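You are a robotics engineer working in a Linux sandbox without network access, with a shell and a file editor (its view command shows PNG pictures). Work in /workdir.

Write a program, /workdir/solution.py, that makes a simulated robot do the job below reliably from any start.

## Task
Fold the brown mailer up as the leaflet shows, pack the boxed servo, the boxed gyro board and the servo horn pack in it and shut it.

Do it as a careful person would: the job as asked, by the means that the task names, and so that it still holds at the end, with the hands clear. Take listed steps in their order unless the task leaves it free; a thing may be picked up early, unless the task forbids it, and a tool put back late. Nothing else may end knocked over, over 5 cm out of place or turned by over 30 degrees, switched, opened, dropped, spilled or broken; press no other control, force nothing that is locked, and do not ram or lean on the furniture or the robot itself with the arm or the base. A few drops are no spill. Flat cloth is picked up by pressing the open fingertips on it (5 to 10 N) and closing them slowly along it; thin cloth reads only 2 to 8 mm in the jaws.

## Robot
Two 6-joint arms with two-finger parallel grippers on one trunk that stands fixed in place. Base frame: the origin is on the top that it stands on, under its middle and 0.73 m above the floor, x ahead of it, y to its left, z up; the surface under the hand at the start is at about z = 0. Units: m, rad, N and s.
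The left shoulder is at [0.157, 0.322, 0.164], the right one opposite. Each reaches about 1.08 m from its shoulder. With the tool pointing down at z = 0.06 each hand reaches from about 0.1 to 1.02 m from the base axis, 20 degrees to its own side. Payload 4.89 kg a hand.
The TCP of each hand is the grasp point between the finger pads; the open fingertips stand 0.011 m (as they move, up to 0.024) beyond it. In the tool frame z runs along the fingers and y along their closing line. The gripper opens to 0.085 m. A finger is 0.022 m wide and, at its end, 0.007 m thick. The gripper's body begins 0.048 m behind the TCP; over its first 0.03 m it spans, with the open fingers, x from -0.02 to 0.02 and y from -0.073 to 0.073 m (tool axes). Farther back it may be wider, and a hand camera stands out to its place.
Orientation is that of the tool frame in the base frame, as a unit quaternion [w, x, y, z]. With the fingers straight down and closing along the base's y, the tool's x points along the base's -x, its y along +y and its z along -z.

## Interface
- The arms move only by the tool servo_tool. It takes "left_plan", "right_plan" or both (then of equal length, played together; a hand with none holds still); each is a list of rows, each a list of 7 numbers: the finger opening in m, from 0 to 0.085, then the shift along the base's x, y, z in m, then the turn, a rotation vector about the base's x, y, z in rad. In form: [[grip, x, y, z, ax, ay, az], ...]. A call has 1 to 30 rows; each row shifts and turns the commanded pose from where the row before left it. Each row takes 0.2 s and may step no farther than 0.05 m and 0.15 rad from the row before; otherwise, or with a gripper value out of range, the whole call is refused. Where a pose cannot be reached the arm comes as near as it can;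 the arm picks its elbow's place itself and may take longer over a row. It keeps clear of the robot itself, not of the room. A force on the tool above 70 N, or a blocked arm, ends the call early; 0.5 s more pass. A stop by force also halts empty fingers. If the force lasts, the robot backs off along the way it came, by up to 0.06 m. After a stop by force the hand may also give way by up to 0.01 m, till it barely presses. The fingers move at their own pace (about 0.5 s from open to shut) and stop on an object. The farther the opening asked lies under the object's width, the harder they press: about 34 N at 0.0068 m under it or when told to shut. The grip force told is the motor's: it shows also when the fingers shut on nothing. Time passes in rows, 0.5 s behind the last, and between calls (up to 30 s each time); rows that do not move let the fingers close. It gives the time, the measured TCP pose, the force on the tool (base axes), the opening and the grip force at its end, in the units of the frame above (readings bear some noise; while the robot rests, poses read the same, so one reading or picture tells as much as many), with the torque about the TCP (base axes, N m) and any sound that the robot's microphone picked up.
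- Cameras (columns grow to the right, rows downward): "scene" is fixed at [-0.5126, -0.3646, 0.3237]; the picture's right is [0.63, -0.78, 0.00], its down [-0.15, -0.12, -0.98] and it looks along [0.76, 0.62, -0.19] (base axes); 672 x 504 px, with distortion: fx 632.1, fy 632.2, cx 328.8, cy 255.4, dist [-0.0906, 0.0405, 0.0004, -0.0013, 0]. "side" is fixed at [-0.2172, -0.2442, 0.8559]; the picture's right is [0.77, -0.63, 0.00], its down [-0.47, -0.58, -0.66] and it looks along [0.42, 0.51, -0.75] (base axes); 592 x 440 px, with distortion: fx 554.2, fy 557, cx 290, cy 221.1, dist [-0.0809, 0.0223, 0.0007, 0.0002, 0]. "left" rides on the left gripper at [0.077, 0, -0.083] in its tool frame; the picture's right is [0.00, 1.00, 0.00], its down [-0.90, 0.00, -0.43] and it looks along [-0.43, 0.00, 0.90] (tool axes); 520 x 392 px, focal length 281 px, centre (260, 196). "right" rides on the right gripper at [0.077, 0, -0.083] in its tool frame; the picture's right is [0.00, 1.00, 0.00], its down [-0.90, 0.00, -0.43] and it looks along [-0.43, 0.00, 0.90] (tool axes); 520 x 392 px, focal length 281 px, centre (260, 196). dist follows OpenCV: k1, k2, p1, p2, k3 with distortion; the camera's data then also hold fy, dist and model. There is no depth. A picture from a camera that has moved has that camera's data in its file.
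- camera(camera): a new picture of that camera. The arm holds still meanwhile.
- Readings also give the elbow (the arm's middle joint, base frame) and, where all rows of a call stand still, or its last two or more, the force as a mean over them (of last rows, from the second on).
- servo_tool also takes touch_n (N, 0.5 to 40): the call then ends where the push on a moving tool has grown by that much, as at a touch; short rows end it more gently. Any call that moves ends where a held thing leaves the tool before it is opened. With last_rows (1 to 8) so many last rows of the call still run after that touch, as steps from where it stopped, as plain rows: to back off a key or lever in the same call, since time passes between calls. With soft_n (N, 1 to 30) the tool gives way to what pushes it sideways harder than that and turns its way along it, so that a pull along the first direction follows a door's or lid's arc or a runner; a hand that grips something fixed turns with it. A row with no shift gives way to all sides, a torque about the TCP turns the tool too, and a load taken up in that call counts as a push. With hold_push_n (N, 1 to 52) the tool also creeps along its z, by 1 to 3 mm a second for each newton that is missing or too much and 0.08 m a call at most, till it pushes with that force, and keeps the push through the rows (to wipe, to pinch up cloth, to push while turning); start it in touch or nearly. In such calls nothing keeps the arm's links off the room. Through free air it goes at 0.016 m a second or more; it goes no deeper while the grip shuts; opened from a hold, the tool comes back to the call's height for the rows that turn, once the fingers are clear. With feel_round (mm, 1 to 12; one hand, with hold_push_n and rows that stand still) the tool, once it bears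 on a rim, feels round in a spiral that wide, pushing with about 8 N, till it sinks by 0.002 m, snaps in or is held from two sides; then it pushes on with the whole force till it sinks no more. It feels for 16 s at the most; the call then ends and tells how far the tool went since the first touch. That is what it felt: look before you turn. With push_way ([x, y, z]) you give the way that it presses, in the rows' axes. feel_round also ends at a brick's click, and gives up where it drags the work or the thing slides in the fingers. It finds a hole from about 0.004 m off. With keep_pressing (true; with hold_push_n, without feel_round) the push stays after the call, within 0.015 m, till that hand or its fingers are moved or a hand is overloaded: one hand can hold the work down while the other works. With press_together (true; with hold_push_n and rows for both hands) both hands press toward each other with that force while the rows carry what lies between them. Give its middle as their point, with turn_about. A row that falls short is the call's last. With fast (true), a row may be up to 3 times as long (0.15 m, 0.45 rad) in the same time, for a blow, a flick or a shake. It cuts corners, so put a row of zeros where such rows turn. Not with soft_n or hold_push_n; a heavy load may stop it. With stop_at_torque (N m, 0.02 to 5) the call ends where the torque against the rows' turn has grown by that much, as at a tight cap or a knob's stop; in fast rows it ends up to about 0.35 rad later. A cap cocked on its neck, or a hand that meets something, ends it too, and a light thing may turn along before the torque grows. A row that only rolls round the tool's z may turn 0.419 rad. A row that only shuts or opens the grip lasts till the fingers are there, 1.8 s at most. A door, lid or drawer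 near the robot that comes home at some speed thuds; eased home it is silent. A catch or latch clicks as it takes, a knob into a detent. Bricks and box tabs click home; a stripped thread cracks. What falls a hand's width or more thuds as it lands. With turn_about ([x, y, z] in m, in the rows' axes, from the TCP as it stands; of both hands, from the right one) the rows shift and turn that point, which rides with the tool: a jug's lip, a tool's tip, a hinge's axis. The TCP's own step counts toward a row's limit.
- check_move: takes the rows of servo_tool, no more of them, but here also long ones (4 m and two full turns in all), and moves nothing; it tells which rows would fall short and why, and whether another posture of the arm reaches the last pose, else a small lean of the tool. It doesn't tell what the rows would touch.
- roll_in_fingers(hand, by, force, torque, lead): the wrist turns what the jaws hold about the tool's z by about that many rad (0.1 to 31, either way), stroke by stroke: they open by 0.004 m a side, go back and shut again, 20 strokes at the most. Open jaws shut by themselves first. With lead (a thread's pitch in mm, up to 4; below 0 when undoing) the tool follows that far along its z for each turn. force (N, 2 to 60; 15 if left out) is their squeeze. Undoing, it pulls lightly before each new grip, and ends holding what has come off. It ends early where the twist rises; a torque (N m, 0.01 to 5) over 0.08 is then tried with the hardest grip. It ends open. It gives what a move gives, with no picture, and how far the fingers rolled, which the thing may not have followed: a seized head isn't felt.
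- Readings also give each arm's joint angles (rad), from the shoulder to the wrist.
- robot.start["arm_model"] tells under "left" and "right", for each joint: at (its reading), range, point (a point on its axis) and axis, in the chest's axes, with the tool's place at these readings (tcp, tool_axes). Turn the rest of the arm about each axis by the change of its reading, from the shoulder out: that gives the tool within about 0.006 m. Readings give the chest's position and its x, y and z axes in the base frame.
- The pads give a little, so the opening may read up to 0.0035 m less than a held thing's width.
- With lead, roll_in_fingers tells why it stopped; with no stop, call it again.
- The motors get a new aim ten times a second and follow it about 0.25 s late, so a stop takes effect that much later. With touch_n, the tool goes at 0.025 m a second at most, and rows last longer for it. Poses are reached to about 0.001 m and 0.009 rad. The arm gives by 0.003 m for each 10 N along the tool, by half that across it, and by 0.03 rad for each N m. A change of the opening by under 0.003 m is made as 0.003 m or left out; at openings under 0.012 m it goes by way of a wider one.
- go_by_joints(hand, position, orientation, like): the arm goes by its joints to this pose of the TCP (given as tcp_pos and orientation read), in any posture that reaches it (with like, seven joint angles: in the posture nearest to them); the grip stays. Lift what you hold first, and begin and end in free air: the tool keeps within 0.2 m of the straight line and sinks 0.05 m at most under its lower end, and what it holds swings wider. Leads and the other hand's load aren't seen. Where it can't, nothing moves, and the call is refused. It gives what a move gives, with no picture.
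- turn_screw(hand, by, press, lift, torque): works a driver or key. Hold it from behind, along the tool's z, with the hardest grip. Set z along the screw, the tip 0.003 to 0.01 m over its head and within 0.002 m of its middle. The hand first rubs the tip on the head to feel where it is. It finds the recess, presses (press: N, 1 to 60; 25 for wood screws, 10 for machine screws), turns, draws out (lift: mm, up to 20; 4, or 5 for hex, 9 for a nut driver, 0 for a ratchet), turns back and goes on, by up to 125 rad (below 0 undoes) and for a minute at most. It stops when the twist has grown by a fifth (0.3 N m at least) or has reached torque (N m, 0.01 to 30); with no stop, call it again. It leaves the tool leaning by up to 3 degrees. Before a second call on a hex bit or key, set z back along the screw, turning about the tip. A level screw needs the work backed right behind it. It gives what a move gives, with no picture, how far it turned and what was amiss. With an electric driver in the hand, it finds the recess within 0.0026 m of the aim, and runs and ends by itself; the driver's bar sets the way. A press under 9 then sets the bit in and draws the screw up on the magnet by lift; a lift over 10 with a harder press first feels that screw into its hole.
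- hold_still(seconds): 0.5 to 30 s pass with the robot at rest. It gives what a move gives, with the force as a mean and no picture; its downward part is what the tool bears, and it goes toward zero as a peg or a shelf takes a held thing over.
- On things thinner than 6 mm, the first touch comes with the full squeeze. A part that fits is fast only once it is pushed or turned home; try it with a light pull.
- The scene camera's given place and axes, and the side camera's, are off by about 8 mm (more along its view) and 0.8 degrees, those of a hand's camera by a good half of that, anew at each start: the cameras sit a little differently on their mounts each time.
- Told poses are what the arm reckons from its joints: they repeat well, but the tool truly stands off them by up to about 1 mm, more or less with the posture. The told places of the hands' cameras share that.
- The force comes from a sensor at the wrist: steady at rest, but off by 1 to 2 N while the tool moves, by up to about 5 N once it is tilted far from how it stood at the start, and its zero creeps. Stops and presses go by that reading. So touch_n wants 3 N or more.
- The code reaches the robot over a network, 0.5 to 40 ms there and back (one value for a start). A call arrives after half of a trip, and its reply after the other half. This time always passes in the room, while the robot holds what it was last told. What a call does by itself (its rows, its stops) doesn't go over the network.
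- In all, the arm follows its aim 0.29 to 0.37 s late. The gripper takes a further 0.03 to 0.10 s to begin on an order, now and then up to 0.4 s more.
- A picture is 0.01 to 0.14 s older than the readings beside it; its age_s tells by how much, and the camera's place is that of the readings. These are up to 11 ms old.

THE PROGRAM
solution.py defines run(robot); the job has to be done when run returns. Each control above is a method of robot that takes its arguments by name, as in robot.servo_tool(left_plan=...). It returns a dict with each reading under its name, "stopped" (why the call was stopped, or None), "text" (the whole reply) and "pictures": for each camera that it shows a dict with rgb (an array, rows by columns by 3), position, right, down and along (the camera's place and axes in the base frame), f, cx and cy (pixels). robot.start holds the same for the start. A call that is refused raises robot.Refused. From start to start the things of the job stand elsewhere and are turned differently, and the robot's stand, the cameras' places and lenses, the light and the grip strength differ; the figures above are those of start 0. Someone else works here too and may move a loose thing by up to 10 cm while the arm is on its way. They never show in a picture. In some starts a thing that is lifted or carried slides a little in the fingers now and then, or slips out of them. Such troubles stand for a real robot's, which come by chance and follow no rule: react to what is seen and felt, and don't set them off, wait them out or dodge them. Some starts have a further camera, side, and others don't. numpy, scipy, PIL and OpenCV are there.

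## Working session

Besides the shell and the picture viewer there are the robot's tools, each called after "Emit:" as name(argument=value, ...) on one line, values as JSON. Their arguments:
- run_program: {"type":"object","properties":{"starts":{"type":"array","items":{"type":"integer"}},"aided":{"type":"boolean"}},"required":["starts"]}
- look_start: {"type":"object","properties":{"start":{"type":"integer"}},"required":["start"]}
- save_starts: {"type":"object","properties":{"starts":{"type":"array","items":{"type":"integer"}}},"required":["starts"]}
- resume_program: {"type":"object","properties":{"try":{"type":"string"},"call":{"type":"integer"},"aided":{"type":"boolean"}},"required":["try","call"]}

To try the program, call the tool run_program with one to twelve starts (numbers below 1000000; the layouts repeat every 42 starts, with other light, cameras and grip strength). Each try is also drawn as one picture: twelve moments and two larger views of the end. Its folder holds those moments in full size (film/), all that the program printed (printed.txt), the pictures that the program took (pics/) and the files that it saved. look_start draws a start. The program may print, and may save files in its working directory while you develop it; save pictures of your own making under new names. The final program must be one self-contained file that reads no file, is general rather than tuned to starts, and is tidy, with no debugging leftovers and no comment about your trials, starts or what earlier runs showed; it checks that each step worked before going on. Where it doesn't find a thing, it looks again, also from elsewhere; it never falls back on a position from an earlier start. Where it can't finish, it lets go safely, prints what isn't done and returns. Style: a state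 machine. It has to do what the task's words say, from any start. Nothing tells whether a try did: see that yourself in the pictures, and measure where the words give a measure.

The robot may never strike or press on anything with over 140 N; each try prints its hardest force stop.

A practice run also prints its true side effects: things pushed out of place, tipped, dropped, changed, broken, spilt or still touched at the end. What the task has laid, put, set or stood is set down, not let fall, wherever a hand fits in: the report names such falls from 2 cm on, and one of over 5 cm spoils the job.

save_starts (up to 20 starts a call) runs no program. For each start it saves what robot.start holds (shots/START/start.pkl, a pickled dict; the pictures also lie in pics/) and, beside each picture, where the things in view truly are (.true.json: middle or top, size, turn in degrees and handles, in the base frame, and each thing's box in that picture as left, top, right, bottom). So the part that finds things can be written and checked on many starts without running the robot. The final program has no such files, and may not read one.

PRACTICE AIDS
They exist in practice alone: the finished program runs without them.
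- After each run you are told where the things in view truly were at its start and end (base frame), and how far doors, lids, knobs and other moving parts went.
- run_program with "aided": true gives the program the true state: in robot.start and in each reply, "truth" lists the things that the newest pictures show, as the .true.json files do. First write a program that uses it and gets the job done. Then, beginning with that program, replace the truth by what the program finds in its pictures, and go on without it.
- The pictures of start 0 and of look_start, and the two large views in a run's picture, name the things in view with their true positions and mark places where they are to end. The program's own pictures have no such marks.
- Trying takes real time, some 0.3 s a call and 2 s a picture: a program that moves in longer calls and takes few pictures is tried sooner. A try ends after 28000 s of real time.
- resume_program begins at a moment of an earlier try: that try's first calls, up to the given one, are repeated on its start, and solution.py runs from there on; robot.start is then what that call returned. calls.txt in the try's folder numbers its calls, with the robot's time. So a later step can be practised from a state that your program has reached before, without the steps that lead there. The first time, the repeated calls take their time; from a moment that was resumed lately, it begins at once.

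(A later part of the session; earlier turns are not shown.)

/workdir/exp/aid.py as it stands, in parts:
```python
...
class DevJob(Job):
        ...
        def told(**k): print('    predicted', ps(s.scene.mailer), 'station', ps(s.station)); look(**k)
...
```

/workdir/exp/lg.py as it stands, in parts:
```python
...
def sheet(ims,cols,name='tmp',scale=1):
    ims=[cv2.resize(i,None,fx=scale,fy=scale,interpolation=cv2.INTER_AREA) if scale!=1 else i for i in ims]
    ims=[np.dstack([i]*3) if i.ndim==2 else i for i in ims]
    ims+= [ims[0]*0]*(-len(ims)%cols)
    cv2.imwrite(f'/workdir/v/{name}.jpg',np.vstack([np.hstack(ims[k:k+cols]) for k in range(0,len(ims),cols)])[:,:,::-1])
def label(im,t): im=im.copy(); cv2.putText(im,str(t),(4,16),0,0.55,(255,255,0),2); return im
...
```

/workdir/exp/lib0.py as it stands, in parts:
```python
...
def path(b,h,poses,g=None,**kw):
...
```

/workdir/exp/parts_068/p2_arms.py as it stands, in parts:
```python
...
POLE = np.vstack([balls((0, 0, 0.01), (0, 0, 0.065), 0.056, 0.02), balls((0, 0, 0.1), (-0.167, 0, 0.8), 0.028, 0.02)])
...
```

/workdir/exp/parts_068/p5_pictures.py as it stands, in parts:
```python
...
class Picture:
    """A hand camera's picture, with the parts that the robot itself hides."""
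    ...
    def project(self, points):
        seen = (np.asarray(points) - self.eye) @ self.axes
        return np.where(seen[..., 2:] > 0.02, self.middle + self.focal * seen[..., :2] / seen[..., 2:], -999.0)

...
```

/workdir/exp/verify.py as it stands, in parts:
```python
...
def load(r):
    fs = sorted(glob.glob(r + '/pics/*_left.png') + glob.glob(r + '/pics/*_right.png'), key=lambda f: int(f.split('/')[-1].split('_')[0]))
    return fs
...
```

```bash
cd /workdir && cat parts/p2_arms.py
```

```text
# ---------------------------------------------------------------- the arms' build

SHOULDER = np.array([0.06, -0.42, 0.164])
MIRROR = np.diag([1.0, -1.0, 1.0])
UPPER_ARM, FOREARM, WRIST_SIDE, WRIST_LINK, TOOL_LENGTH = 0.425, 0.392, 0.134, 0.1, 0.242
JOINT_LOW = np.array([-2.9, -1.55, 0.2, -1.05, 0.3, -2.98])
JOINT_HIGH = np.array([2.9, 1.85, 2.8, 4.65, 2.84, 2.98])
CAMERA_PLACE = np.array([0.077, 0.0, -0.083])
CAMERA_AXES = np.column_stack([[0, 1, 0], unit([-0.9026, 0, -0.4305]), unit([-0.4305, 0, 0.9026])])
WIDE_OPEN = 0.085


def foot_of(hand):
    return SHOULDER * [1, -1 if hand == "left" else 1, 0]


def tip_length(opening):
    """How far the fingertips stand beyond the TCP."""
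    return np.sqrt(0.0575 ** 2 - (opening / 2 - 0.0057) ** 2) - 0.033


def tip_pose(tip, axes, opening=0.0):
    """The TCP pose that puts the middle between the fingertips at tip."""
    return np.asarray(tip) - axes[:, 2] * tip_length(opening), axes


def solve_joints(hand, pose):
    """Joint angles for a TCP pose with the elbow up, or None."""
    place, axes = pose
    if hand == "left":
        place, axes = MIRROR @ place, MIRROR @ axes @ MIRROR
    z = axes[:, 2]
    wrist = place - TOOL_LENGTH * z - SHOULDER
    reach = np.hypot(wrist[0], wrist[1])
    if reach < WRIST_SIDE + 0.03:
        return None
    pan = wrap(np.arctan2(wrist[1], wrist[0]) - np.arcsin(WRIST_SIDE / reach))
    ahead, aside = heading(pan), heading(pan + np.pi / 2)
    bend = np.arccos(np.clip(z @ aside, -0.999, 0.999))
    link = np.cross(z, aside) / np.sin(bend)
    end = wrist - WRIST_LINK * link
    out, high = end @ ahead, end[2]
    cosine = (out ** 2 + high ** 2 - UPPER_ARM ** 2 - FOREARM ** 2) / (2 * UPPER_ARM * FOREARM)
    if abs(cosine) > 1:
        return None
    elbow = np.arccos(cosine)
    lift = np.arctan2(out, high) - np.arctan2(FOREARM * np.sin(elbow), UPPER_ARM + FOREARM * cosine)
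    pitch = (lift + elbow - np.arctan2(-link[2], link @ ahead) + 1.335) % (2 * np.pi) - 1.335
    roll = np.arctan2(np.cross(axes[:, 0], link) @ z, -link @ axes[:, 0])
    joints = np.array([pan, lift, elbow, pitch, bend, roll])
    return joints if np.all((joints > JOINT_LOW) & (joints < JOINT_HIGH)) else None


def skeleton(hand, joints):
    """The TCP pose, and the rows shoulder, sideways axis, elbow, forearm's end, wrist centre."""
    pan, lift, elbow, pitch, bend, roll = joints
    ahead, aside = heading(pan), heading(pan + np.pi / 2)

    def raised(angle):
        return np.sin(angle) * ahead + np.cos(angle) * UP

    middle = SHOULDER + UPPER_ARM * raised(lift)
    end = middle + FOREARM * raised(lift + elbow)
    link = raised(lift + elbow - pitch + np.pi / 2)
    across = raised(lift + elbow - pitch + np.pi)
    wrist = end + WRIST_SIDE * aside + WRIST_LINK * link
    z = np.cos(bend) * aside + np.sin(bend) * across
    normal = np.sin(bend) * aside - np.cos(bend) * across
    x = -np.cos(roll) * link + np.sin(roll) * normal
    y = np.sin(roll) * link + np.cos(roll) * normal
    place, axes = wrist + TOOL_LENGTH * z, np.column_stack([x, y, z])
    bones = np.array([SHOULDER, aside, middle, end, wrist])
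    if hand == "left":
        return (MIRROR @ place, MIRROR @ axes @ MIRROR), bones @ MIRROR
    return (place, axes), bones


def balls(a, b, radius, step):
    centres = dots(a, b, step)
    return np.column_stack([centres, np.full(len(centres), radius)])


@lru_cache(maxsize=None)
def hand_balls(opening_mm):
    """The gripper and its camera as balls (x, y, z, radius) in the tool frame."""
    half, tip = opening_mm * MM / 2, tip_length(opening_mm * MM)
    swing = 0.699 - np.arcsin((half - 0.0057) / 0.0575)
    crank = (0.0306 + 0.0317 * np.cos(swing - 0.119), -0.0835 + 0.0317 * np.sin(swing - 0.119))
    knuckle = (half + 0.0255, tip - 0.051)
    parts = [balls((0, 0, -0.138), (0, 0, -0.102), 0.0385, 0.018),
             balls((0.083, -0.011, -0.093), (0.083, 0.011, -0.093), 0.018, 0.011),
             balls((0.05, 0, -0.1), (0.05, 0, -0.12), 0.018, 0.02)]
    parts += [balls((-0.042, y, -0.09), (-0.042, y, -0.11), 0.015, 0.02) for y in (-0.01, 0.01)]
    for x, a, b, radius in (
            (0.007, (half + 0.0035, tip - 0.004), (half + 0.0035, tip - 0.036), 0.004),
            (0.006, (half + 0.006, tip - 0.036), knuckle, 0.007),
            (0.006, knuckle, crank, 0.007),
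            (0.006, crank, (0.0306, -0.0835), 0.008),
            (0.012, (0.0132, -0.0775), (half + 0.0065, tip - 0.0445), 0.0075)):
        parts += [balls((u * x, v * a[0], a[1]), (u * x, v * b[0], b[1]), radius, 0.011)
                  for u in (-1, 1) for v in (-1, 1)]
    return np.vstack(parts)


def place_hand(pose, opening):
    shape = hand_balls(round(opening / MM))
    return np.column_stack([pose[0] + shape[:, :3] @ pose[1].T, shape[:, 3]])


def spread(a, b, radius, count):
    share = np.linspace(0, 1, count)[:, None]
    return np.hstack([a + share * (b - a), np.full((count, 1), radius)])


class Body:
    """One arm in one posture, as groups of balls."""

    def __init__(self, hand, joints, opening):
        pose, (shoulder, aside, middle, end, wrist) = skeleton(hand, joints)
        z = pose[1][:, 2]
        self.joints, self.place = joints, pose[0]
        self.outreach = np.cross(wrist - shoulder, aside)[2] * (1 if hand == "right" else -1)
        swinging = np.vstack([spread(shoulder + 0.038 * aside, shoulder + 0.158 * aside, 0.061, 5),
                              spread(shoulder + 0.138 * aside, middle + 0.138 * aside, 0.052, 14)])
        self.upper = np.vstack([spread(shoulder - 0.1 * UP, shoulder + 0.02 * UP, 0.061, 5), swinging])
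        self.fore = np.vstack([spread(middle + 0.027 * aside, middle + 0.147 * aside, 0.056, 5),
                               spread(middle + 0.007 * aside, end + 0.007 * aside, 0.041, 14)])
        self.wrist = np.vstack([spread(end - 0.013 * aside, end + WRIST_SIDE * aside, 0.041, 7),
                                spread(end + WRIST_SIDE * aside, wrist, 0.041, 5),
                                spread(wrist - 0.02 * z, wrist + 0.1 * z, 0.041, 6)])
        bend = end + WRIST_SIDE * aside
        housings = [(*end, 0.058), (*(bend + 0.17 * (bend - wrist)), 0.044)]
        self.hand = place_hand(pose, opening)
        self.links = np.vstack([self.fore, self.wrist])
        self.moving = np.vstack([self.links, self.hand])
        self.arm = np.vstack([self.upper, self.links, housings])
        self.whole = np.vstack([self.upper, self.moving])
        self.swept = np.vstack([swinging, self.moving, housings])

    def gaps(self):
        """The room to itself, the pole, the table and the walls, beyond the margins to keep."""
        flat, radii = self.whole[:, :2], self.whole[:, 3:]
        return {
            "joints": 0.15 * np.minimum(self.joints - JOINT_LOW, JOINT_HIGH - self.joints).min() - 0.01,
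            "outreach": self.outreach - 0.11,
            "itself": min(gap(np.vstack([self.wrist, self.hand]), self.upper) - 0.04, gap(self.hand, self.fore) - 0.02),
            "pole": gap(self.moving, POLE) - 0.008,
            "table": (self.links[:, 2] - self.links[:, 3]).min() - 0.02,
            "room": min((flat - radii - ROOM_LOW).min(), (ROOM_HIGH - flat - radii).min()),
        }

    def gaps_to(self, near):
        return {
            "arm": min(gap(self.whole, near.upper) - 0.04, gap(self.upper, near.moving) - 0.04,
                       gap(self.moving, near.links) - 0.025, gap(self.links, near.hand) - 0.025),
            "hand": gap(self.hand, near.hand) - 0.008,
        }


def gap(a, b):
    return (cdist(a[:, :3], b[:, :3]) - a[:, 3:] - b[:, 3]).min()


def clearance(tree, shape):
    """The room between balls and a tree of points."""
    return min(1.0, (tree.query(shape[:, :3], distance_upper_bound=0.15)[0] - shape[:, 3]).min())


POLE = np.vstack([balls((0, 0, 0.01), (0, 0, 0.065), 0.056, 0.02), balls((0, 0, 0.1), (-0.167, 0, 0.8), 0.028, 0.02)])
ROOM_LOW, ROOM_HIGH = np.array([-0.24, -0.92]), np.array([0.665, 0.8])


# Postures in which an arm waits: facing ahead, inward or outward.
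RESTS = np.array([(pan, lift, elbow, lift + elbow, np.pi / 2, 0.0)
                  for pan, lift, elbow in ((-0.1, -0.3, 1.25), (1.25, -0.55, 1.42), (-1.0, -0.45, 1.33))])
RESTING = {hand: [Body(hand, joints, WIDE_OPEN) for joints in RESTS] for hand in HANDS}
SWINGING = np.vstack([Body(hand, RESTS[0] + [pan, 0.3, 0, 0, 0, 0], WIDE_OPEN).upper[5:13]
                      for hand in HANDS for pan in (0.0, 0.3, 0.6, 0.9, 1.2)])
JOINT_WEIGHT = np.array([0.7, 0.7, 0.55, 0.3, 0.28, 0.1])


class Surroundings:
    """Tells how much room a travelling arm has, beyond the margins that it should keep."""

    def __init__(self, hand, opening, neighbour, cloud, margin=0.02, inset=None):
        self.hand, self.opening, self.neighbour, self.margin, self.inset = hand, opening, neighbour, margin, inset
        self.tree = cKDTree(cloud)

    def gaps(self, joints):
        body = Body(self.hand, joints, self.opening)
        return {**body.gaps(), **body.gaps_to(self.neighbour),
                "low": (body.hand[:, 2] - body.hand[:, 3]).min() - self.margin,
                "things": min(clearance(self.tree, body.moving) - self.margin, clearance(self.tree, body.swept) - 0.012),
                "over the table": self.inset(body.place) - 0.05 if self.inset else 1.0}

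    def room(self, joints):
        return -1.0 if joints is None else min(self.gaps(joints).values())


def line(a, b, weights, step):
    return np.linspace(a, b, int(np.linalg.norm((b - a) * weights) / step) + 2)


def plan_path(gaps, start, goal, weights, low, high, rounds):
    """States that lead from start to goal with no gap shut (two trees grown together), or None."""
    rng = np.random.default_rng(1)
    at_goal = gaps(goal)
    allowed = {name: min(0.0, value - 0.001, at_goal[name] - 0.001) for name, value in gaps(start).items()}

    def clear(state):
        return all(value >= allowed.get(name, 0.0) for name, value in gaps(state).items())

    def free(a, b):
        return all(clear(state) for state in rng.permutation(line(a, b, weights, 0.012)[1:]))

    def grow(tree, aim, far):
        distances = np.linalg.norm((np.array([node for node, _ in tree]) - aim) * weights, axis=1)
        nearest = int(np.argmin(distances))
        node = tree[nearest][0]
        new = node + min(1.0, far / max(distances[nearest], 1e-6)) * (aim - node)
        if not free(node, new):
            return None
        tree.append((new, nearest))
        return new

    def branch(tree):
        nodes, index = [], len(tree) - 1
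        while index is not None:
            node, index = tree[index]
            nodes.append(node)
        return nodes

    if free(start, goal):
        return [start, goal]
    trees = [[(start, None)], [(goal, None)]]
    for count in range(rounds):
        new = grow(trees[count % 2], rng.uniform(low, high), 0.12)
        if new is not None and grow(trees[1 - count % 2], new, np.inf) is not None:
            path = branch(trees[0])[::-1] + branch(trees[1])[1:]
            break
    else:
        return None
    path = [path[0]] + [state for a, b in zip(path, path[1:]) for state in line(a, b, weights, 0.06)[1:]]
    short = [start]
    while len(path) > 1:
        skip = next(k for k in range(len(path) - 1, 0, -1) if k == 1 or free(path[0], path[k]))
        path = path[skip:]
        short.append(path[0])
    return short


def plan_travel(space, start, goal):
    """TCP poses that take an arm from one posture to another through free space, or None."""
    if min(Body(space.hand, goal, space.opening).gaps_to(space.neighbour).values()) < -0.008:
        return None
    slack = np.array([0.4, 0.6, 0.6, 0.6, 0.5, 0.6])
    low = np.maximum(np.minimum(start, goal) - slack, JOINT_LOW)
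    high = np.minimum(np.maximum(start, goal) + slack, JOINT_HIGH)
    path = plan_path(space.gaps, start, goal, JOINT_WEIGHT, low, high, 2000)
    return path and [skeleton(space.hand, joints)[0]
                     for a, b in zip(path, path[1:]) for joints in (*line(a, b, JOINT_WEIGHT, 0.035)[1:], b)]


# ---------------------------------------------------------------- driving the arms

class Arms:
    """Moves the hands and keeps the newest readings."""

    def __init__(self, robot):
        self.robot = robot
        self.reading = robot.start
        self.grip = {hand: WIDE_OPEN for hand in HANDS}
        self.aim = {hand: self.pose(hand) for hand in HANDS}
        self.clicks = 0

    def keep(self, reading):
        self.reading = reading
        self.clicks += sum(row.count("click") for row in reading["text"].splitlines() if row.startswith("heard"))

    def pose(self, hand):
        w, x, y, z = self.reading[hand + "_orientation"]
        return np.array(self.reading[hand + "_tcp_pos"]), Rotation.from_quat([x, y, z, w]).as_matrix()

    def opening(self, hand):
        return float(np.clip(self.reading[hand + "_opening"], 0.0, WIDE_OPEN))

    def tip(self, hand):
        place, axes = self.pose(hand)
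        return place + axes[:, 2] * tip_length(self.opening(hand))

    def force(self, hand):
        return np.array(self.reading[hand + "_wrist_force"])

    def squeezes(self, hand):
        return self.reading[hand + "_finger_force"] > 3

    def joints(self, hand):
        return np.delete(self.reading[hand + "_joint angles"], 2)

    def body(self, hand):
        return Body(hand, self.joints(hand), self.opening(hand))

    def play(self, hand, rows, **options):
        """Runs rows of (opening, shift, turn); tells whether they ran without a stop."""
        plan = [[float(opening), *map(float, shift), *map(float, rotvec)] for opening, shift, rotvec in rows]
        for first in range(0, len(plan), 30):
            try:
                self.keep(self.robot.servo_tool(**{hand + "_plan": plan[first:first + 30]}, **options))
            except self.robot.Refused as refusal:
                self.aim[hand] = self.pose(hand)
                raise Trouble(f"a move was refused: {refusal}") from refusal
            if self.reading["stopped"] or "hold_push_n" in options:
                self.aim[hand] = self.pose(hand)
            if self.reading["stopped"]:
                return False
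        return True

    def follow(self, hand, poses, step=0.02, openings=None, **options):
        """Goes through the poses in straight rows of at most this step."""
        rows, (place, axes) = [], self.aim[hand]
        for index, pose in enumerate(poses):
            if openings is not None:
                self.grip[hand] = openings[index]
            shift, rotvec = pose[0] - place, turn_between(axes, pose[1])
            count = int(max(np.linalg.norm(shift) / step, np.linalg.norm(rotvec) / min(0.14, 12 * step))) + 1
            rows += [(self.grip[hand], shift / count, rotvec / count)] * count
            place, axes = self.aim[hand] = pose
        return self.play(hand, rows, **options)

    def shift(self, hand, by, step=0.02, **options):
        place, axes = self.aim[hand]
        return self.follow(hand, [(place + by, axes)], step, **options)

    def stand(self, hand, rows=2, **options):
        return self.play(hand, [(self.grip[hand], np.zeros(3), np.zeros(3))] * rows, **options)

    def set_grip(self, hand, opening, rows=2):
        if abs(opening - self.grip[hand]) > 1e-4:
            self.grip[hand] = opening
            self.stand(hand, rows)

    def miss(self, hand, pose):
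        place, axes = self.pose(hand)
        return np.linalg.norm(place - pose[0]) + 0.1 * np.linalg.norm(turn_between(axes, pose[1]))

    def wait(self, seconds):
        self.keep(self.robot.hold_still(seconds=float(seconds)))

    def surroundings(self, hand, cloud, *margins):
        return Surroundings(hand, max(self.opening(hand), self.grip[hand]), self.body(other(hand)), cloud, *margins)

    def travel(self, hand, pose, space):
        """Goes toward a pose along a planned way through free space, if there is one; tells whether it set out."""
        goal = solve_joints(hand, pose)
        poses = None if goal is None else plan_travel(space, self.joints(hand), goal)
        if poses is None:
            return False
        self.aim[hand] = self.pose(hand)
        if not self.follow(hand, poses, 0.048) and "left the tool" not in self.reading["stopped"]:
            passed = int(np.argmin([self.miss(hand, step) for step in poses]))
            self.follow(hand, [self.pose(hand), *poses[:passed][:-4:-1]])
            raise Knock(f"the {hand} arm met something on its way")
        return True
```

```bash
cd /workdir && cat exp/lg.py | head -60; tail -40 runs/073_start242/calls.txt | cut -c1-200; ls runs/073_start242/pics | grep png | tr '\n' ' '; echo; ls runs/073_start230/pics | grep png | tail -70 | tr '\n' ' '
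```

```text
import pickle,sys,time,glob
sys.path[:0]=['/workdir','/workdir/exp']
from solution import *
np.set_printoptions(suppress=True, legacy='1.25', precision=4)
def short(n): return n.replace('front wall','front').replace('back wall','back').replace('tuck flap','flap').replace('outer wall','outer').replace('inner wall','inner').replace('wall top','top').replace('lid wing','wing')
def abbr(n): return ''.join(w[0] for w in n.split()).upper() if ' ' in n else n
def ps(m): return f'({m.centre[0]:.3f},{m.centre[1]:.3f},{m.yaw/DEG%360:.1f})'
def true_mailer(t):
    f = {short(k): v['now'] for k, v in t.items() if 'now' in v and short(k) in PANELS}; pose = None
    for k in ('front wall', 'back wall'):
        if k in t:
            a = np.array(t[k]['axis']); yaw = np.arctan2(a[1], a[0]) + (np.pi if k == 'front wall' else 0)
            pose = (np.array(t[k]['pivot']) + turn(yaw * UP)[:, 1] * (0.0565 if k == 'front wall' else -0.0565), yaw)
    if 'brown mailer' in t: pose = (t['brown mailer']['centre'], t['brown mailer']['yaw'] * DEG)
    return pose, f
def entries(run):
    run=glob.glob(f'/workdir/runs/{run}*')[0]
    return [e for f in sorted(glob.glob(run+'/log_*.pkl')) for e in pickle.load(open(f,'rb'))]
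def pic_of(e):
    shapes=np.vstack([Body(h,e['joints'][h],e['opening'][h]).whole for h in HANDS]+[POLE])
    p=Picture(e['hand'],e['data']|{'rgb':cv2.imdecode(e['png'],1)},shapes); p.entry=e; p.mount(e['mounts'][e['hand']])
    if e['greys']: p.balance(e['greys'][e['hand']])
    return p
def sheet(ims,cols,name='tmp',scale=1):
    ims=[cv2.resize(i,None,fx=scale,fy=scale,interpolation=cv2.INTER_AREA) if scale!=1 else i for i in ims]
    ims=[np.dstack([i]*3) if i.ndim==2 else i for i in ims]
    ims+= [ims[0]*0]*(-len(ims)%cols)
    cv2.imwrite(f'/workdir/v/{name}.jpg',np.vstack([np.hstack(ims[k:k+cols]) for k in range(0,len(ims),cols)])[:,:,::-1])
def label(im,t): im=im.copy(); cv2.putText(im,str(t),(4,16),0,0.55,(255,255,0),2); return im
if __name__=='__main__':
    run,a,b=sys.argv[1],int(sys.argv[2]),int(sys.argv[3]); E=[e for e in entries(run) if a<=e['n']<=b]
    if 'pics' in sys.argv:
        E=[e for e in E if 'all' in sys.argv or e['tag']!='extra']; sheet([label(cv2.imdecode(e['png'],1),f"{e['n']} {e['hand'][0]} {e['tag']}") for e in E],3 if len(E)<10 else 4,'tmp',1 if len(E)<10 else 0.8)
    else:
        for e in E:
            if e['tag']!='extra':
                pose,f=true_mailer(e['truth']); print(e['n'],e['state'],e['tag'],pose and ps(Mailer(*pose)),' '.join(f'{abbr(k)}={v:.0f}' for k,v in sorted(f.items()) if abs(v)>7 or k=='lid'))
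323 1129.7 s servo_tool
324 1129.7 s camera
325 1163.7 s servo_tool
326 1163.8 s camera
327 1168.6 s servo_tool
328 1168.6 s camera
329 1173.9 s servo_tool
330 1173.9 s camera
331 1207.9 s servo_tool
332 1207.9 s camera
333 1213.0 s servo_tool
334 1213.0 s camera
335 1219.3 s servo_tool
336 1219.3 s camera
337 1253.3 s servo_tool
338 1253.3 s camera
339 1258.1 s servo_tool
340 1258.2 s camera
341 1263.4 s servo_tool
342 1263.4 s camera
343 1297.4 s servo_tool
344 1297.4 s camera
345 1302.3 s servo_tool
346 1302.3 s camera
347 1307.5 s servo_tool
348 1307.5 s camera
349 1341.5 s servo_tool
350 1341.6 s camera
351 1346.8 s servo_tool
352 1346.8 s camera
353 1353.5 s servo_tool
354 1353.5 s camera
355 1387.5 s servo_tool
356 1387.6 s camera
357 1392.7 s servo_tool
358 1392.7 s camera
359 1398.6 s servo_tool
360 1398.6 s camera
361 1417.0 s servo_tool
362 1418.8 s servo_tool
000_left.png 000_right.png 000_scene.png 000_side.png 009_right.png 011_right.png 014_right.png 016_right.png 020_right.png 022_right.png 025_right.png 027_right.png 032_left.png 034_left.png 038_left.png 040_left.png 043_left.png 045_left.png 048_left.png 050_left.png 055_right.png 070_left.png 088_right.png 099_left.png 104_right.png 114_left.png 121_right.png 129_right.png 134_right.png 145_left.png 147_left.png 155_left.png 160_right.png 168_right.png 172_left.png 181_right.png 185_right.png 192_right.png 195_right.png 213_right.png 215_right.png 219_left.png 223_left.png 231_left.png 249_right.png 251_right.png 253_right.png 258_left.png 266_left.png 280_right.png 283_right.png 285_right.png 295_right.png 297_right.png 300_right.png 306_left.png 314_left.png 328_right.png 330_right.png 333_right.png 343_right.png 345_right.png 348_right.png 355_right.png 357_right.png 359_right.png 362_right.png 364_right.png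 366_right.png 368_right.png 370_right.png 372_right.png 375_right.png 377_right.png 379_right.png 381_right.png 383_right.png 385_right.png 388_right.png 390_right.png 392_right.png 394_right.png 396_right.png 398_right.png 401_right.png 403_right.png 405_right.png 407_right.png 409_right.png 411_right.png 
400_left.png 408_left.png 415_left.png 430_right.png 432_right.png 434_right.png 442_right.png 444_right.png 447_right.png 456_right.png 458_right.png 461_right.png 469_right.png 471_right.png 474_right.png 507_right.png 509_right.png 512_right.png 520_right.png 523_right.png 526_right.png 534_right.png 536_right.png 538_right.png 546_right.png 548_right.png 550_right.png 583_right.png 585_right.png 588_right.png 595_right.png 604_left.png 614_right.png 616_right.png 619_right.png 627_right.png 629_right.png 633_right.png 641_right.png 643_right.png 646_right.png 678_right.png 680_right.png 683_right.png 691_right.png 693_right.png 696_right.png 704_right.png 706_right.png 709_right.png 718_right.png 720_right.png 723_right.png 753_right.png 755_right.png 758_right.png 765_right.png 774_left.png 784_right.png 786_right.png 789_right.png 797_right.png 799_right.png 802_right.png 811_right.png 813_right.png 816_right.png 847_right.png 849_right.png 851_right.png 
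```

View /workdir/runs/073_start230/film.png

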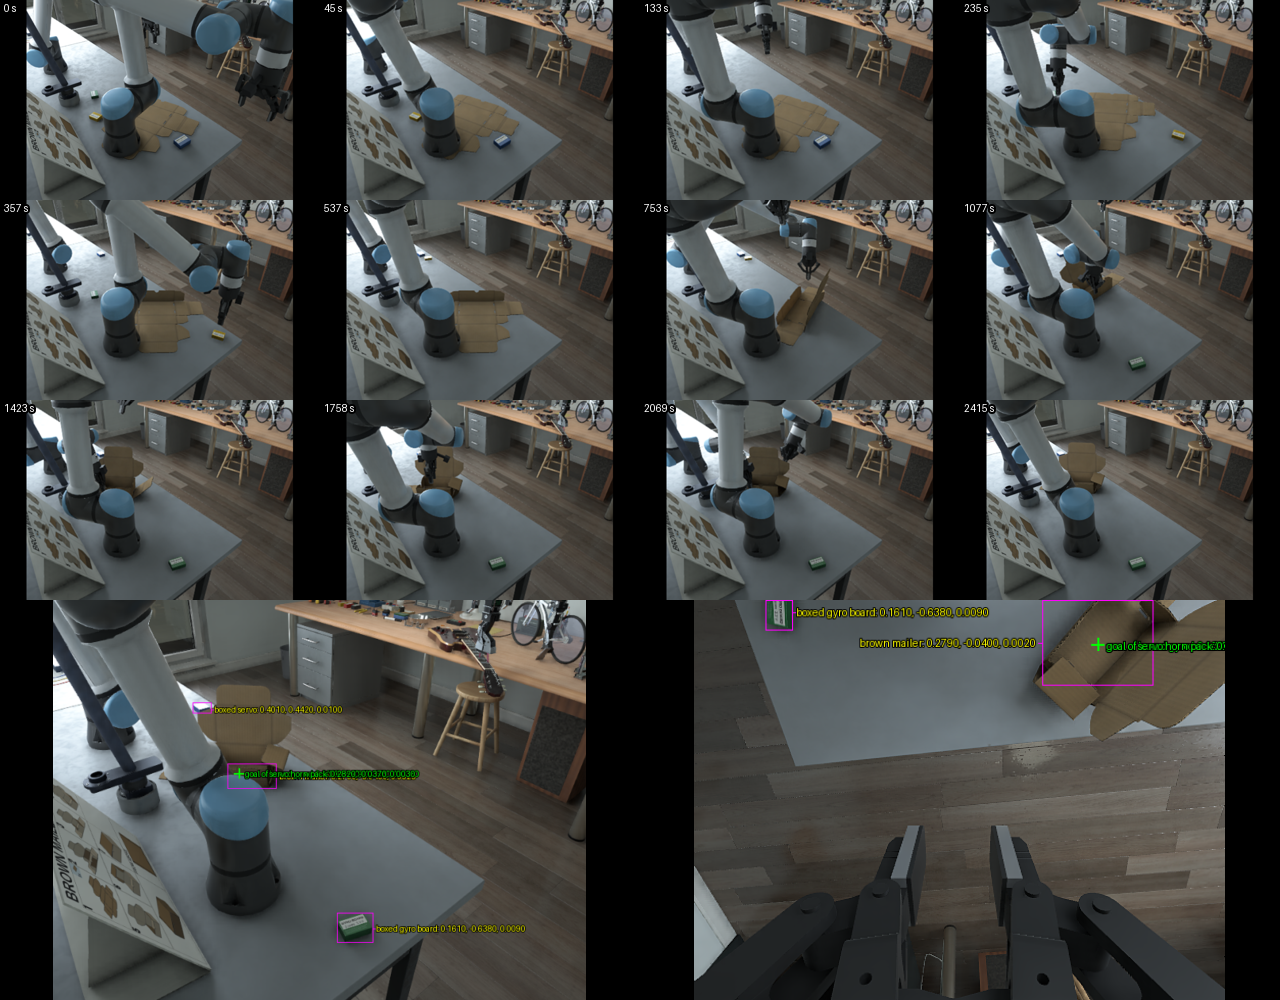

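View /workdir/runs/073_start242/film.png

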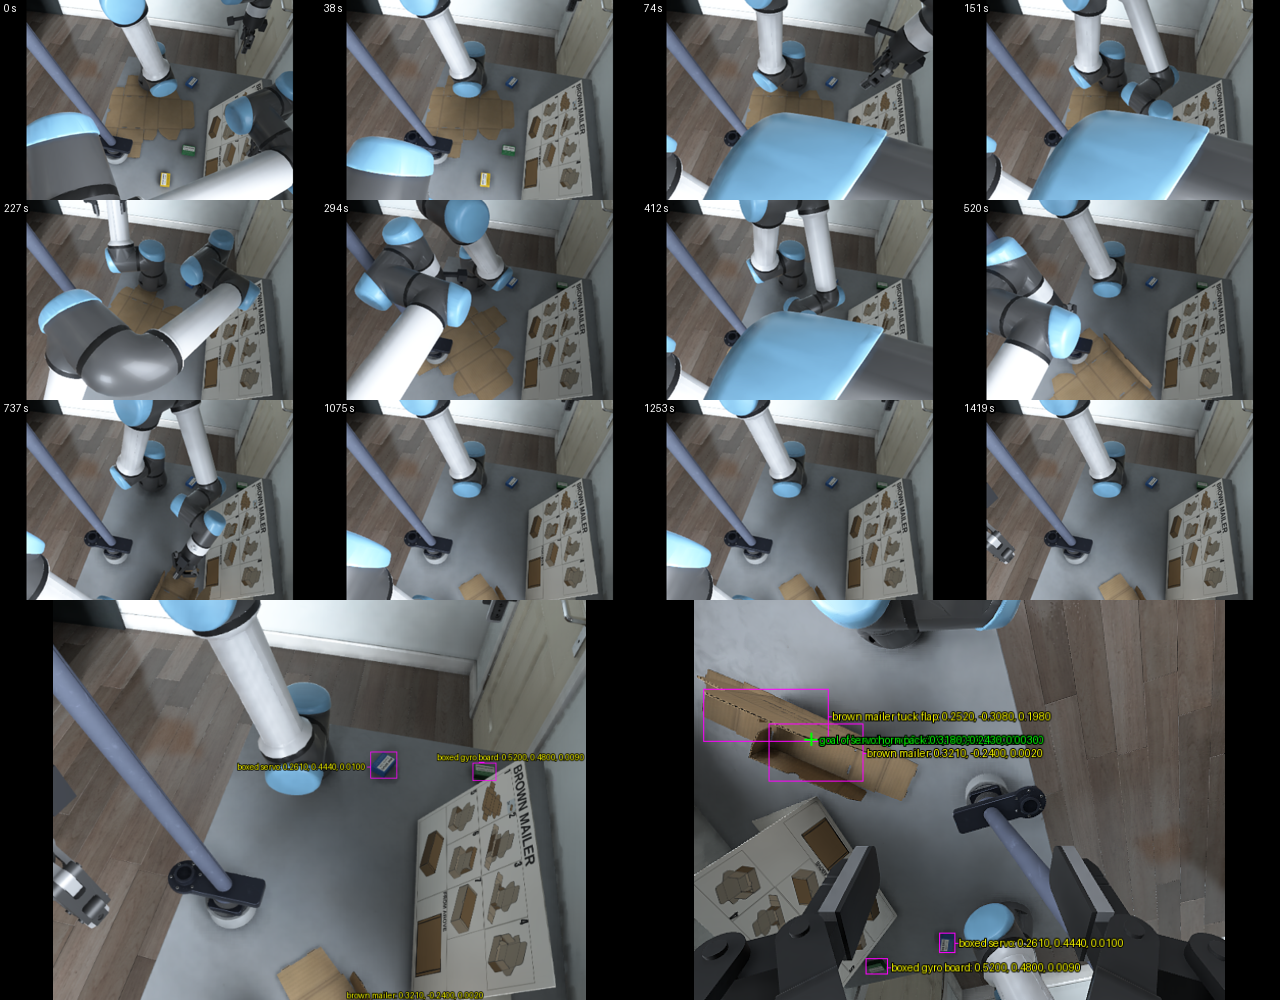

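```bash
cd /workdir && sed -n 1,330p parts/p3_strokes.py
```

```text
# ---------------------------------------------------------------- strokes, in the mailer's own frame

WALKING_GAP = 0.05
FINGER_WIDTH, FINGER_THICK = 0.022, 0.007
PINCH_OPEN = 0.03
FRONT_TOP, FIRST_LIFT, BACK_LIFT, BACK_TOP, EAR_TOP, WING_TOP = 146, 95, 132, 140, 162, 160
GRIP_HEIGHT = 5.0
PACKING_LEAN = 8
# The hand's lean toward its camera as it takes a standing part, and how far it tips the part that way.
LAYING_ANGLES = ((12, -55), (0, -55), (-33, 50), (-45, 55), (22, -55))


class Stroke:
    """A way for one hand: named parts, each a list of (pose, opening, folds reached there)."""

    def __init__(self, folds, touches, **notes):
        self.folds, self.touches, self.notes = folds, touches, notes
        self.parts = {"come": []}

    def add(self, part, pose, opening=0.0, folds=None):
        self.parts.setdefault(part, []).append((pose, opening, {**self.folds, **(folds or {})}))

    def come(self, pose, opening, *offsets):
        """The approach: from the first offset (mm) through the others to the pose."""
        for offset in (*offsets, (0, 0, 0)):
            self.add("come", (pose[0] + np.multiply(offset, MM), pose[1]), opening)

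    def leave(self, key, *offsets):
        pose, opening, folds = key
        for offset in offsets:
            self.add("leave", (pose[0] + np.multiply(offset, MM), pose[1]), opening, folds)

    @cached_property
    def spot(self):
        """Tells a hold from other holds."""
        place, axes = self.parts["come"][-1][0]
        return tuple(np.round([*place, *axes.flat], 4))

    @cached_property
    def samples(self):
        """Keys that lie about 3 cm apart, with the ends of all parts."""
        kept = []
        for keys in self.parts.values():
            for key in keys:
                far = not kept or np.linalg.norm(key[0][0] - kept[-1][0][0]) + 0.25 * np.linalg.norm(
                    turn_between(key[0][1], kept[-1][0][1])) > 0.03
                if far or key is keys[-1]:
                    kept.append(key)
        return kept


def tool(camera_side, lean=0.0, toward=0.0, sx=1, sy=1):
    """Tool axes from degrees, mirrored in X or Y where sx or sy is negative."""
    return np.diag([sx, sy, 1]) @ tool_axes(camera_side * DEG, lean * DEG, toward * DEG) @ np.diag([1, sx * sy, 1])


def between(first, last, share):
    return np.add(first, share * np.subtract(last, first))


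def steps(first, last, step):
    return np.linspace(first, last, int(abs(last - first) / step) + 2)


def touch_pose(folds, panel, flat, axes, opening=0.0, off=0.0):
    """The pose in which the fingertips' nearest corner or edge lies on a panel's outer face."""
    frame, shift = panel_frames(folds)[panel]
    into = frame[:, 2]
    sizes = np.array([FINGER_WIDTH / 2, FINGER_THICK + opening / 2])
    corner = axes[:, :2] @ (sizes * np.clip(into @ axes[:, :2] / 0.15, -1, 1))
    return tip_pose((frame @ [*flat, -off] + shift) * MM - corner, axes, opening)


def edge_pose(contact, inward, upright, finger, engaged, pitch, roll=0.0, yaw=0.0):
    """The pose in which one finger's side bears on a card's edge, some mm above its tip."""
    along = np.cross(UP, inward)
    tilt = turn(UP * yaw * DEG) @ turn(inward * roll * DEG) @ turn(-along * pitch * DEG)
    offset = finger * (WALKING_GAP + FINGER_THICK) / 2 * along + FINGER_WIDTH / 2 * inward + engaged * MM * UP
    return tip_pose(contact - tilt @ offset, tilt @ upright, WALKING_GAP)


# The two fingers take turns to bear on the edge and lift it, while the free one reaches lower:
# (finger, mm of it below the edge, height of the edge, pitch, roll, yaw), and the rows to get there.
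WALK = [((1, 3, 3, 0, 0, -3), 0), ((1, 3, 11.5, 0, 8, -3), 4), ((1, 3, 11.5, 0, 8, 0), 2), ((-1, 11, 11.5, 0, 8, 0), 0),
        ((-1, 11, 11.5, 0, 8, 3), 2), ((-1, 11, 20, 0, -8, 3), 6), ((-1, 11, 20, 0, -8, 0), 2), ((1, 19, 20, 0, -8, 0), 0),
        ((1, 19, 20, 0, -8, -3), 2), ((1, 19, 21, 0, 0, -3), 3), ((1, 19, 21, 0, 0, 0), 2), ((1, 19, 30, 25, 0, 0), 6)]


def raising(folds, panel, touches, reach, top, camera, pitch):
    """Lifts a flat panel by the edge that lies reach mm from its crease and folds it to an angle."""
    _, crease, way, _ = PANELS[panel]
    outward = np.array([*way, 0.0])
    along = np.cross(UP, -outward)
    hinge = np.array([*crease, 0.0])
    bearing = np.arctan2(way[1], way[0])
    upright = tool_axes(bearing + camera * DEG)
    stroke = Stroke(folds, touches, inward=-outward)

    def on_edge(finger, engaged, high, *tilts):
        spot = hinge + np.sqrt(reach ** 2 - (high - CARD) ** 2) * outward + high * UP
        return edge_pose(spot * MM + finger * (WALKING_GAP + FINGER_THICK) / 2 * along, -outward, upright,
                         finger, engaged, *tilts)

    def pose_at(angle):
        lean = np.interp(angle, [35, 65], [25, pitch])
        if angle + lean < 90:
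            return on_edge(0, 19, CARD + (reach - 1.5) * np.sin(angle * DEG), lean)
        return touch_pose({**folds, panel: angle}, panel, (hinge + (reach - 17) * outward)[:2],
                          turn(-along * lean * DEG) @ upright, WALKING_GAP)

    start = np.arcsin(27 / reach) / DEG
    if folds[panel] > start + 3:
        start = folds[panel] - 3
        first = pose_at(start)
        stroke.come((first[0] + 12 * outward * MM, first[1]), WALKING_GAP, 10 * outward + 70 * UP)
    else:
        first = on_edge(*WALK[0][0])
        stroke.come((first[0] + (9 * outward + 8 * UP) * MM, first[1]), WALKING_GAP, 70 * UP)
        stroke.add("felt", first, WALKING_GAP)
        for (before, _), (after, rows) in zip(WALK, WALK[1:]):
            for row in range(rows):
                stroke.add("walk", on_edge(*between(before, after, (row + 1) / rows)), WALKING_GAP)
    for angle in steps(start, top, 5)[1:]:
        stroke.add("fold", pose_at(angle), WALKING_GAP, {panel: angle})
    for key in stroke.parts["fold"][-2::-1]:
        if key[2][panel] > sprung_back(top) - 8:
            stroke.add("back", *key)
    last = stroke.parts["back"][-1]
    stroke.leave((last[0], last[1], {panel: sprung_back(top)}), 15 * outward, 20 * outward + 60 * UP)
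    return stroke


def sprung_back(angle):
    """The angle at which a crease rests after it was held at this one."""
    return 0.64 * angle - 7


def front_strokes(folds):
    touches = ("front", "left front ear", "right front ear")
    return [raising(folds, "front", touches, -FRONT_EDGE - WALL_Y, FRONT_TOP, camera, pitch)
            for camera, pitch in ((0, 0), (0, 25), (180, 0), (180, 25))]


def back_strokes(folds, top):
    return [raising(folds, "back", ("lid", "flap"), FLAP_EDGE - WALL_Y, top, camera, pitch)
            for pitch in (25, 5) for camera in (0, 180)]


def lift_strokes(folds, side):
    return [raising(folds, side + " outer", side_panels(side), SIDE_EDGE - SIDE_X, 80, camera, pitch)
            for camera, pitch in ((0, 10), (180, 10))]


def sweeping(folds, panel, flat, top, axes_at, come, leave, sink=0.0):
    """Pushes an upright panel round its crease with the shut fingertips, and then some mm straight down."""
    stroke = Stroke(folds, (panel,))
    start, rest = folds[panel], sprung_back(top + sink)
    stroke.come(touch_pose(folds, panel, flat, axes_at(start / top), off=9), 0.0, *come)
    for angle in steps(start, top, 8):
        pose = touch_pose({**folds, panel: angle}, panel, flat, axes_at(angle / top))
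        stroke.add("fold", pose, 0.0, {panel: angle})
    if sink:
        stroke.add("fold", (pose[0] - sink * MM * UP, pose[1]), 0.0, {panel: top + 0.7 * sink})
    for key in stroke.parts["fold"][-2::-1]:
        if key[2][panel] > rest - 10:
            stroke.add("back", *key)
    last = stroke.parts["back"][-1]
    stroke.leave((last[0], 0.0, {panel: rest}), *leave)
    return stroke


def back_press_strokes(folds, sink):
    """Folds the raised back wall far forward, close to its crease, so that the lid's own crease takes no load."""
    start = folds["back"]

    def axes_at(angle, camera, last, toward):
        lean = np.interp(angle, [start, 125], [115 - start + 12 * (camera != 90), last])
        return tool(camera, lean, toward)

    return [sweeping(folds, "back", (0, WALL_Y + 50), BACK_TOP, lambda share: axes_at(share * BACK_TOP, *style),
                     [(0, 50, 45)], [(0, 15, 5), (0, 55, 45)], sink)
            for style in ((90, 20, 90), (90, 0, 90), (0, 20, 90), (180, 20, 90), (0, 0, 90), (180, 0, 90))]


def back_ear_strokes(folds, side):
    """Comes in well behind an ear, which may be bent back, and folds it forward."""
    s, ear = SIDES[side], side + " back ear"
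    wall, start = turn([(folds["back"] - 90) * DEG, 0, 0]), folds[ear] - 8
    outward = heading(max(0.0, -start) * DEG) * [s, 1, 0]

    def axes_at(share, first, last):
        bent_back = max(0.0, -share * EAR_TOP)
        return wall @ tool(*between(first, last, max(0.0, share)) + (bent_back, 0, bent_back), s)

    styles = [((315, 45, 5), (250, 30, -60)), ((270, 55, -10), (270, 30, -60)), ((270, 45, 5), (240, 25, -40)),
              ((270, 45, -20), (240, 25, -40)), ((45, 45, -20), (20, 45, -35)), ((90, 55, 5), (50, 45, -35))]
    return [sweeping(folds | {ear: start}, ear, (s * 128, WALL_Y + 13), EAR_TOP, lambda share: axes_at(share, *style),
                     [60 * outward + 25 * UP, 30 * outward], [(s * 20, -5, 5), (s * 50, -10, 50)])
            for style in styles]


def front_ear_strokes(folds, side):
    s = SIDES[side]
    styles = [((270, 15, -30), (270, 15, 20)), ((270, 15, -30), (270, 30, -10)), ((225, 15, -30), (225, 15, 20)),
              ((315, 30, -20), (300, 15, 10)), ((90, 30, -70), (90, 30, -10))]
    return [sweeping(folds, side + " front ear", (s * 126, -WALL_Y - 18), 160,
                     lambda share: tool(*between(first, last, share), s),
                     [(s * 10, -5, 70), (0, -5, 0)], [(s * 10, 0, 5), (s * 20, 0, 70)])
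            for first, last in styles]


def upright_strokes(folds, side):
    """Pushes the back wall forward, by the root of a wing, till its ears stand on the base."""
    s = SIDES[side]
    wing = side + " wing"
    strokes = []
    start = min(folds["back"], 80) - 3
    for camera, lean in ((270, 28), (315, 28), (0, 28), (90, 28), (180, 38), (45, 28)):
        axes = tool(camera, lean, 35, s)
        stroke = Stroke(folds, (wing,))

        def pose_at(back, lid=0.0, off=0.0):
            return touch_pose({**folds, "back": back, "lid": lid}, wing, (s * 104, LID_Y + 68), axes, off=off)

        stroke.come(pose_at(start, min(0.0, folds["lid"]), 10), 0.0, (s * 45, 25, 50))
        for back, lid in [(back, 0) for back in steps(start, 91, 5)] + [(91, 6)]:
            stroke.add("fold", pose_at(back, lid), 0.0, {"back": max(back, folds["back"]), "lid": lid})
        for back in (91, 88, 85, 82, 78):
            stroke.add("back", pose_at(back), 0.0, {"back": max(back, 87)})
        stroke.leave(stroke.parts["back"][-1], (s * 45, 25, 50))
        strokes.append(stroke)
    return strokes


def roll_strokes(folds, side):
    """One finger rolls the inner wall over the ears while the other backs the outer wall, or first rights a sprung one."""
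    s = SIDES[side]
    names = side_panels(side)
    strokes = []
    for camera, lean in ((270, 8), (270, 22)):
        axes = tool(camera, lean, 270)
        stroke = Stroke(folds, (*names, side + " front ear", side + " back ear"))

        def spot_at(angles, radius):
            return on_panel({**folds, **dict(zip(names, angles))}, names[2], (s * (INNER_X + radius), -4, 0))

        def key_at(angles, radius, opening=WALKING_GAP, finger_edge=FINGER_THICK):
            spot = spot_at(angles, radius)
            if sum(angles) < 90:
                spot[0] = spot_at(angles, SIDE_EDGE - INNER_X)[0]
            pose = tip_pose(spot * MM + [s * (opening / 2 + finger_edge), 0, 0], axes, opening)
            return pose, opening, {**folds, **dict(zip(names, angles))}

        def backing(outer, opening, off=0.0):
            tilt, bent = turn([0, s * 18 * DEG, 0]), {**folds, names[0]: outer}
            spot = on_panel(bent, names[0], (s * (TOP_X - 10), -4, 0)) + [s * off, 0, 0]
            return tip_pose(spot * MM - tilt[:, 0] * s * opening / 2, tilt @ axes, opening), opening, bent

        start = [folds[name] for name in names]
        if start[1] > 20:
            stroke.come(*backing(start[0], 0.08, 16)[:2], (s * 10, 0, 80))
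            for outer, opening in [(outer, 0.08) for outer in steps(start[0], 89, 8)] + [(89, 0.06), (89, 0.045)]:
                stroke.add("fold", *backing(outer, opening))
        else:
            first = key_at(start, 42)[0]
            stroke.come((first[0] + [s * 0.015, 0, -0.004], axes), WALKING_GAP, (s * 10, 0, 70))
            for share in steps(0, 1, 0.2)[1:]:
                stroke.add("fold", *key_at(between(start, (88, 8, 8), share), 42))
            for top, inner, radius in ((20, 10, 40), (32, 12, 36), (45, 12, 32), (58, 12, 30), (70, 12, 30), (80, 14, 32)):
                stroke.add("fold", *key_at((90, top, inner), radius))
        for inner, radius in ((14, 36), (28, 39), (40, 44), (52, 48), (61, 50), (69, 50), (76, 49), (83, 48), (88, 48)):
            opening = (SIDE_X + 2 - s * spot_at((90, 90, inner), radius)[0]) * MM
            stroke.add("shut", *key_at((90, 90, inner), radius, opening, 0.0))
        last = stroke.parts["shut"][-1]
        stroke.leave((last[0], PINCH_OPEN, last[2]), (0, 0, 0), -75 * axes[:, 2])
        for high in (88, 74):
            stroke.add("seat", tip_pose(np.array([s * 88, 0, high]) * MM, tool(camera, lean - 8, 270)), 0.0, last[2])
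        strokes.append(stroke)
    return strokes


def wing_strokes(folds, side):
    """One finger folds a wing over while the other backs the lid."""
    s = SIDES[side]
    wing = side + " wing"
    strokes = []
    for camera, lean in ((0, 50), (0, 62), (180, 68)):
        axes = tool(camera, lean, 0, s)
        corner = FINGER_WIDTH / 2 * np.array([s * np.cos(lean * DEG), 0, -np.sin(lean * DEG)])
        stroke = Stroke(folds, (wing, "lid"))
        lid_back = on_panel(folds, "lid", (0, LID_Y + 60, 0))[1]

        def key_at(angle, off=0.0):
            depth = np.interp(angle, [90, 150], [43, 37])
            spot = on_panel({**folds, wing: angle}, wing, (s * (WING_X + depth), LID_Y + 62, -off))
            opening = WALKING_GAP if angle < 90 else min(WALKING_GAP, (lid_back - spot[1]) * MM)
            behind = opening / 2 + FINGER_THICK * np.clip((95 - angle) / 10, 0, 1)
            return tip_pose(spot * MM + corner + [0, behind, 0], axes, opening), opening, {wing: angle}

        stroke.come(key_at(0, 12)[0], WALKING_GAP, (s * 45, 0, 45))
        for angle in steps(0, WING_TOP, 8):
            stroke.add("fold", *key_at(angle))
        for angle in (140, 125, 110, 95, 82):
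            stroke.add("back", *key_at(angle))
        last = stroke.parts["back"][-1]
        stroke.leave((last[0], last[1], {wing: 93}), (s * 15, 0, 5), (s * 50, 0, 50))
        strokes.append(stroke)
    return strokes


def lid_shape(folds, lid, flap):
    """The folds with the lid this far forward of upright, and the flap at this angle to it."""
    return folds | {"lid": lid + 90 - folds["back"], "flap": flap}


FLAP_BENT, FLAP_REST = (-20, 104), (-6, 56)


def flap_strokes(folds):
    """Takes the flap loosely between the fingers and bends it forward, with the lid leant back."""
    strokes = []
    first = (folds["lid"] + folds["back"] - 90, folds["flap"])
    for camera, x in ((0, 0), (180, 0), (0, 25), (180, -25)):
        stroke = Stroke(folds, ("lid", "flap"))

        def key_at(angles, opening=0.004):
            bent, axes = lid_shape(folds, *angles), turn([sum(angles) * DEG, 0, 0]) @ tool(camera)
            return tip_pose(on_panel(bent, "flap", (x, FLAP_Y + 12, CARD / 2)) * MM, axes, opening), opening, bent
```

```bash
cd /workdir && cat > /tmp/s230.py <<'EOF'
import sys,json; sys.path[:0]=['/workdir','/workdir/exp']
from lg import *
def raw(run,n):
    f=glob.glob(f'/workdir/runs/{run}/pics/{n:03d}_*.png')[0]; h=f.split('_')[-1][:-4]
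    return Picture(h,json.load(open(f[:-3]+'json'))|{'rgb':cv2.imread(f)[:,:,::-1].copy()},POLE)
def crop(p,c,size=0.16,out=400):
    uv=p.project(np.array([c]))[0] if not isinstance(p.project(np.array([c])),tuple) else p.project(np.array([c]))[0][0]
    d=np.linalg.norm(p.told[0]-c); r=281*size/d
    M=np.array([[out/2/r,0,out/2-uv[0]*out/2/r],[0,out/2/r,out/2-uv[1]*out/2/r]])
    im=cv2.warpAffine(p.rgb,M,(out,out),flags=cv2.INTER_CUBIC)
    return np.clip(255*(im/255.)**0.6,0,255).astype('uint8')
if __name__=='__main__':
    run=sys.argv[1]; c=np.array(eval(sys.argv[2])); ns=eval(sys.argv[3])
    sheet([label(crop(raw(run,n),c,float(sys.argv[4])),n) for n in ns],4)
EOF
sed -n 1,91p parts/p5_pictures.py | grep -n "def \|class " ; ls runs/073_start230/pics | grep png | tr '\n' ' ' | cut -c 900-1500; python3 /tmp/s230.py 073_start230 "(0.279,-0.04,0.04)" "(430,432,434,469,471,474,507,509,512,847,849,851)" 0.14
```

```text
11:def camera_pose(pose):
15:def unblocked(eye, points, shapes):
26:def in_view(camera, points, shapes):
31:def view_poses(target, distance, slants):
42:class Picture:
45:    def __init__(self, hand, data, shapes):
59:    def mount(self, error):
63:    def balance(self, grey):
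70:    def project(self, points):
74:    def rays(self, pixels):
78:    def ground(self, pixels, height=0.0):
82:    def shows(self, pixels):
86:def sample(image, pixels, way=cv2.INTER_LINEAR):
.png 338_left.png 340_left.png 343_left.png 351_left.png 353_left.png 357_left.png 363_left.png 366_right.png 370_left.png 373_right.png 396_left.png 398_left.png 400_left.png 408_left.png 415_left.png 430_right.png 432_right.png 434_right.png 442_right.png 444_right.png 447_right.png 456_right.png 458_right.png 461_right.png 469_right.png 471_right.png 474_right.png 507_right.png 509_right.png 512_right.png 520_right.png 523_right.png 526_right.png 534_right.png 536_right.png 538_right.png 546_right.png 548_right.png 550_right.png 583_right.png 585_right.png 588_right.png 595_right.png 604_lef
```

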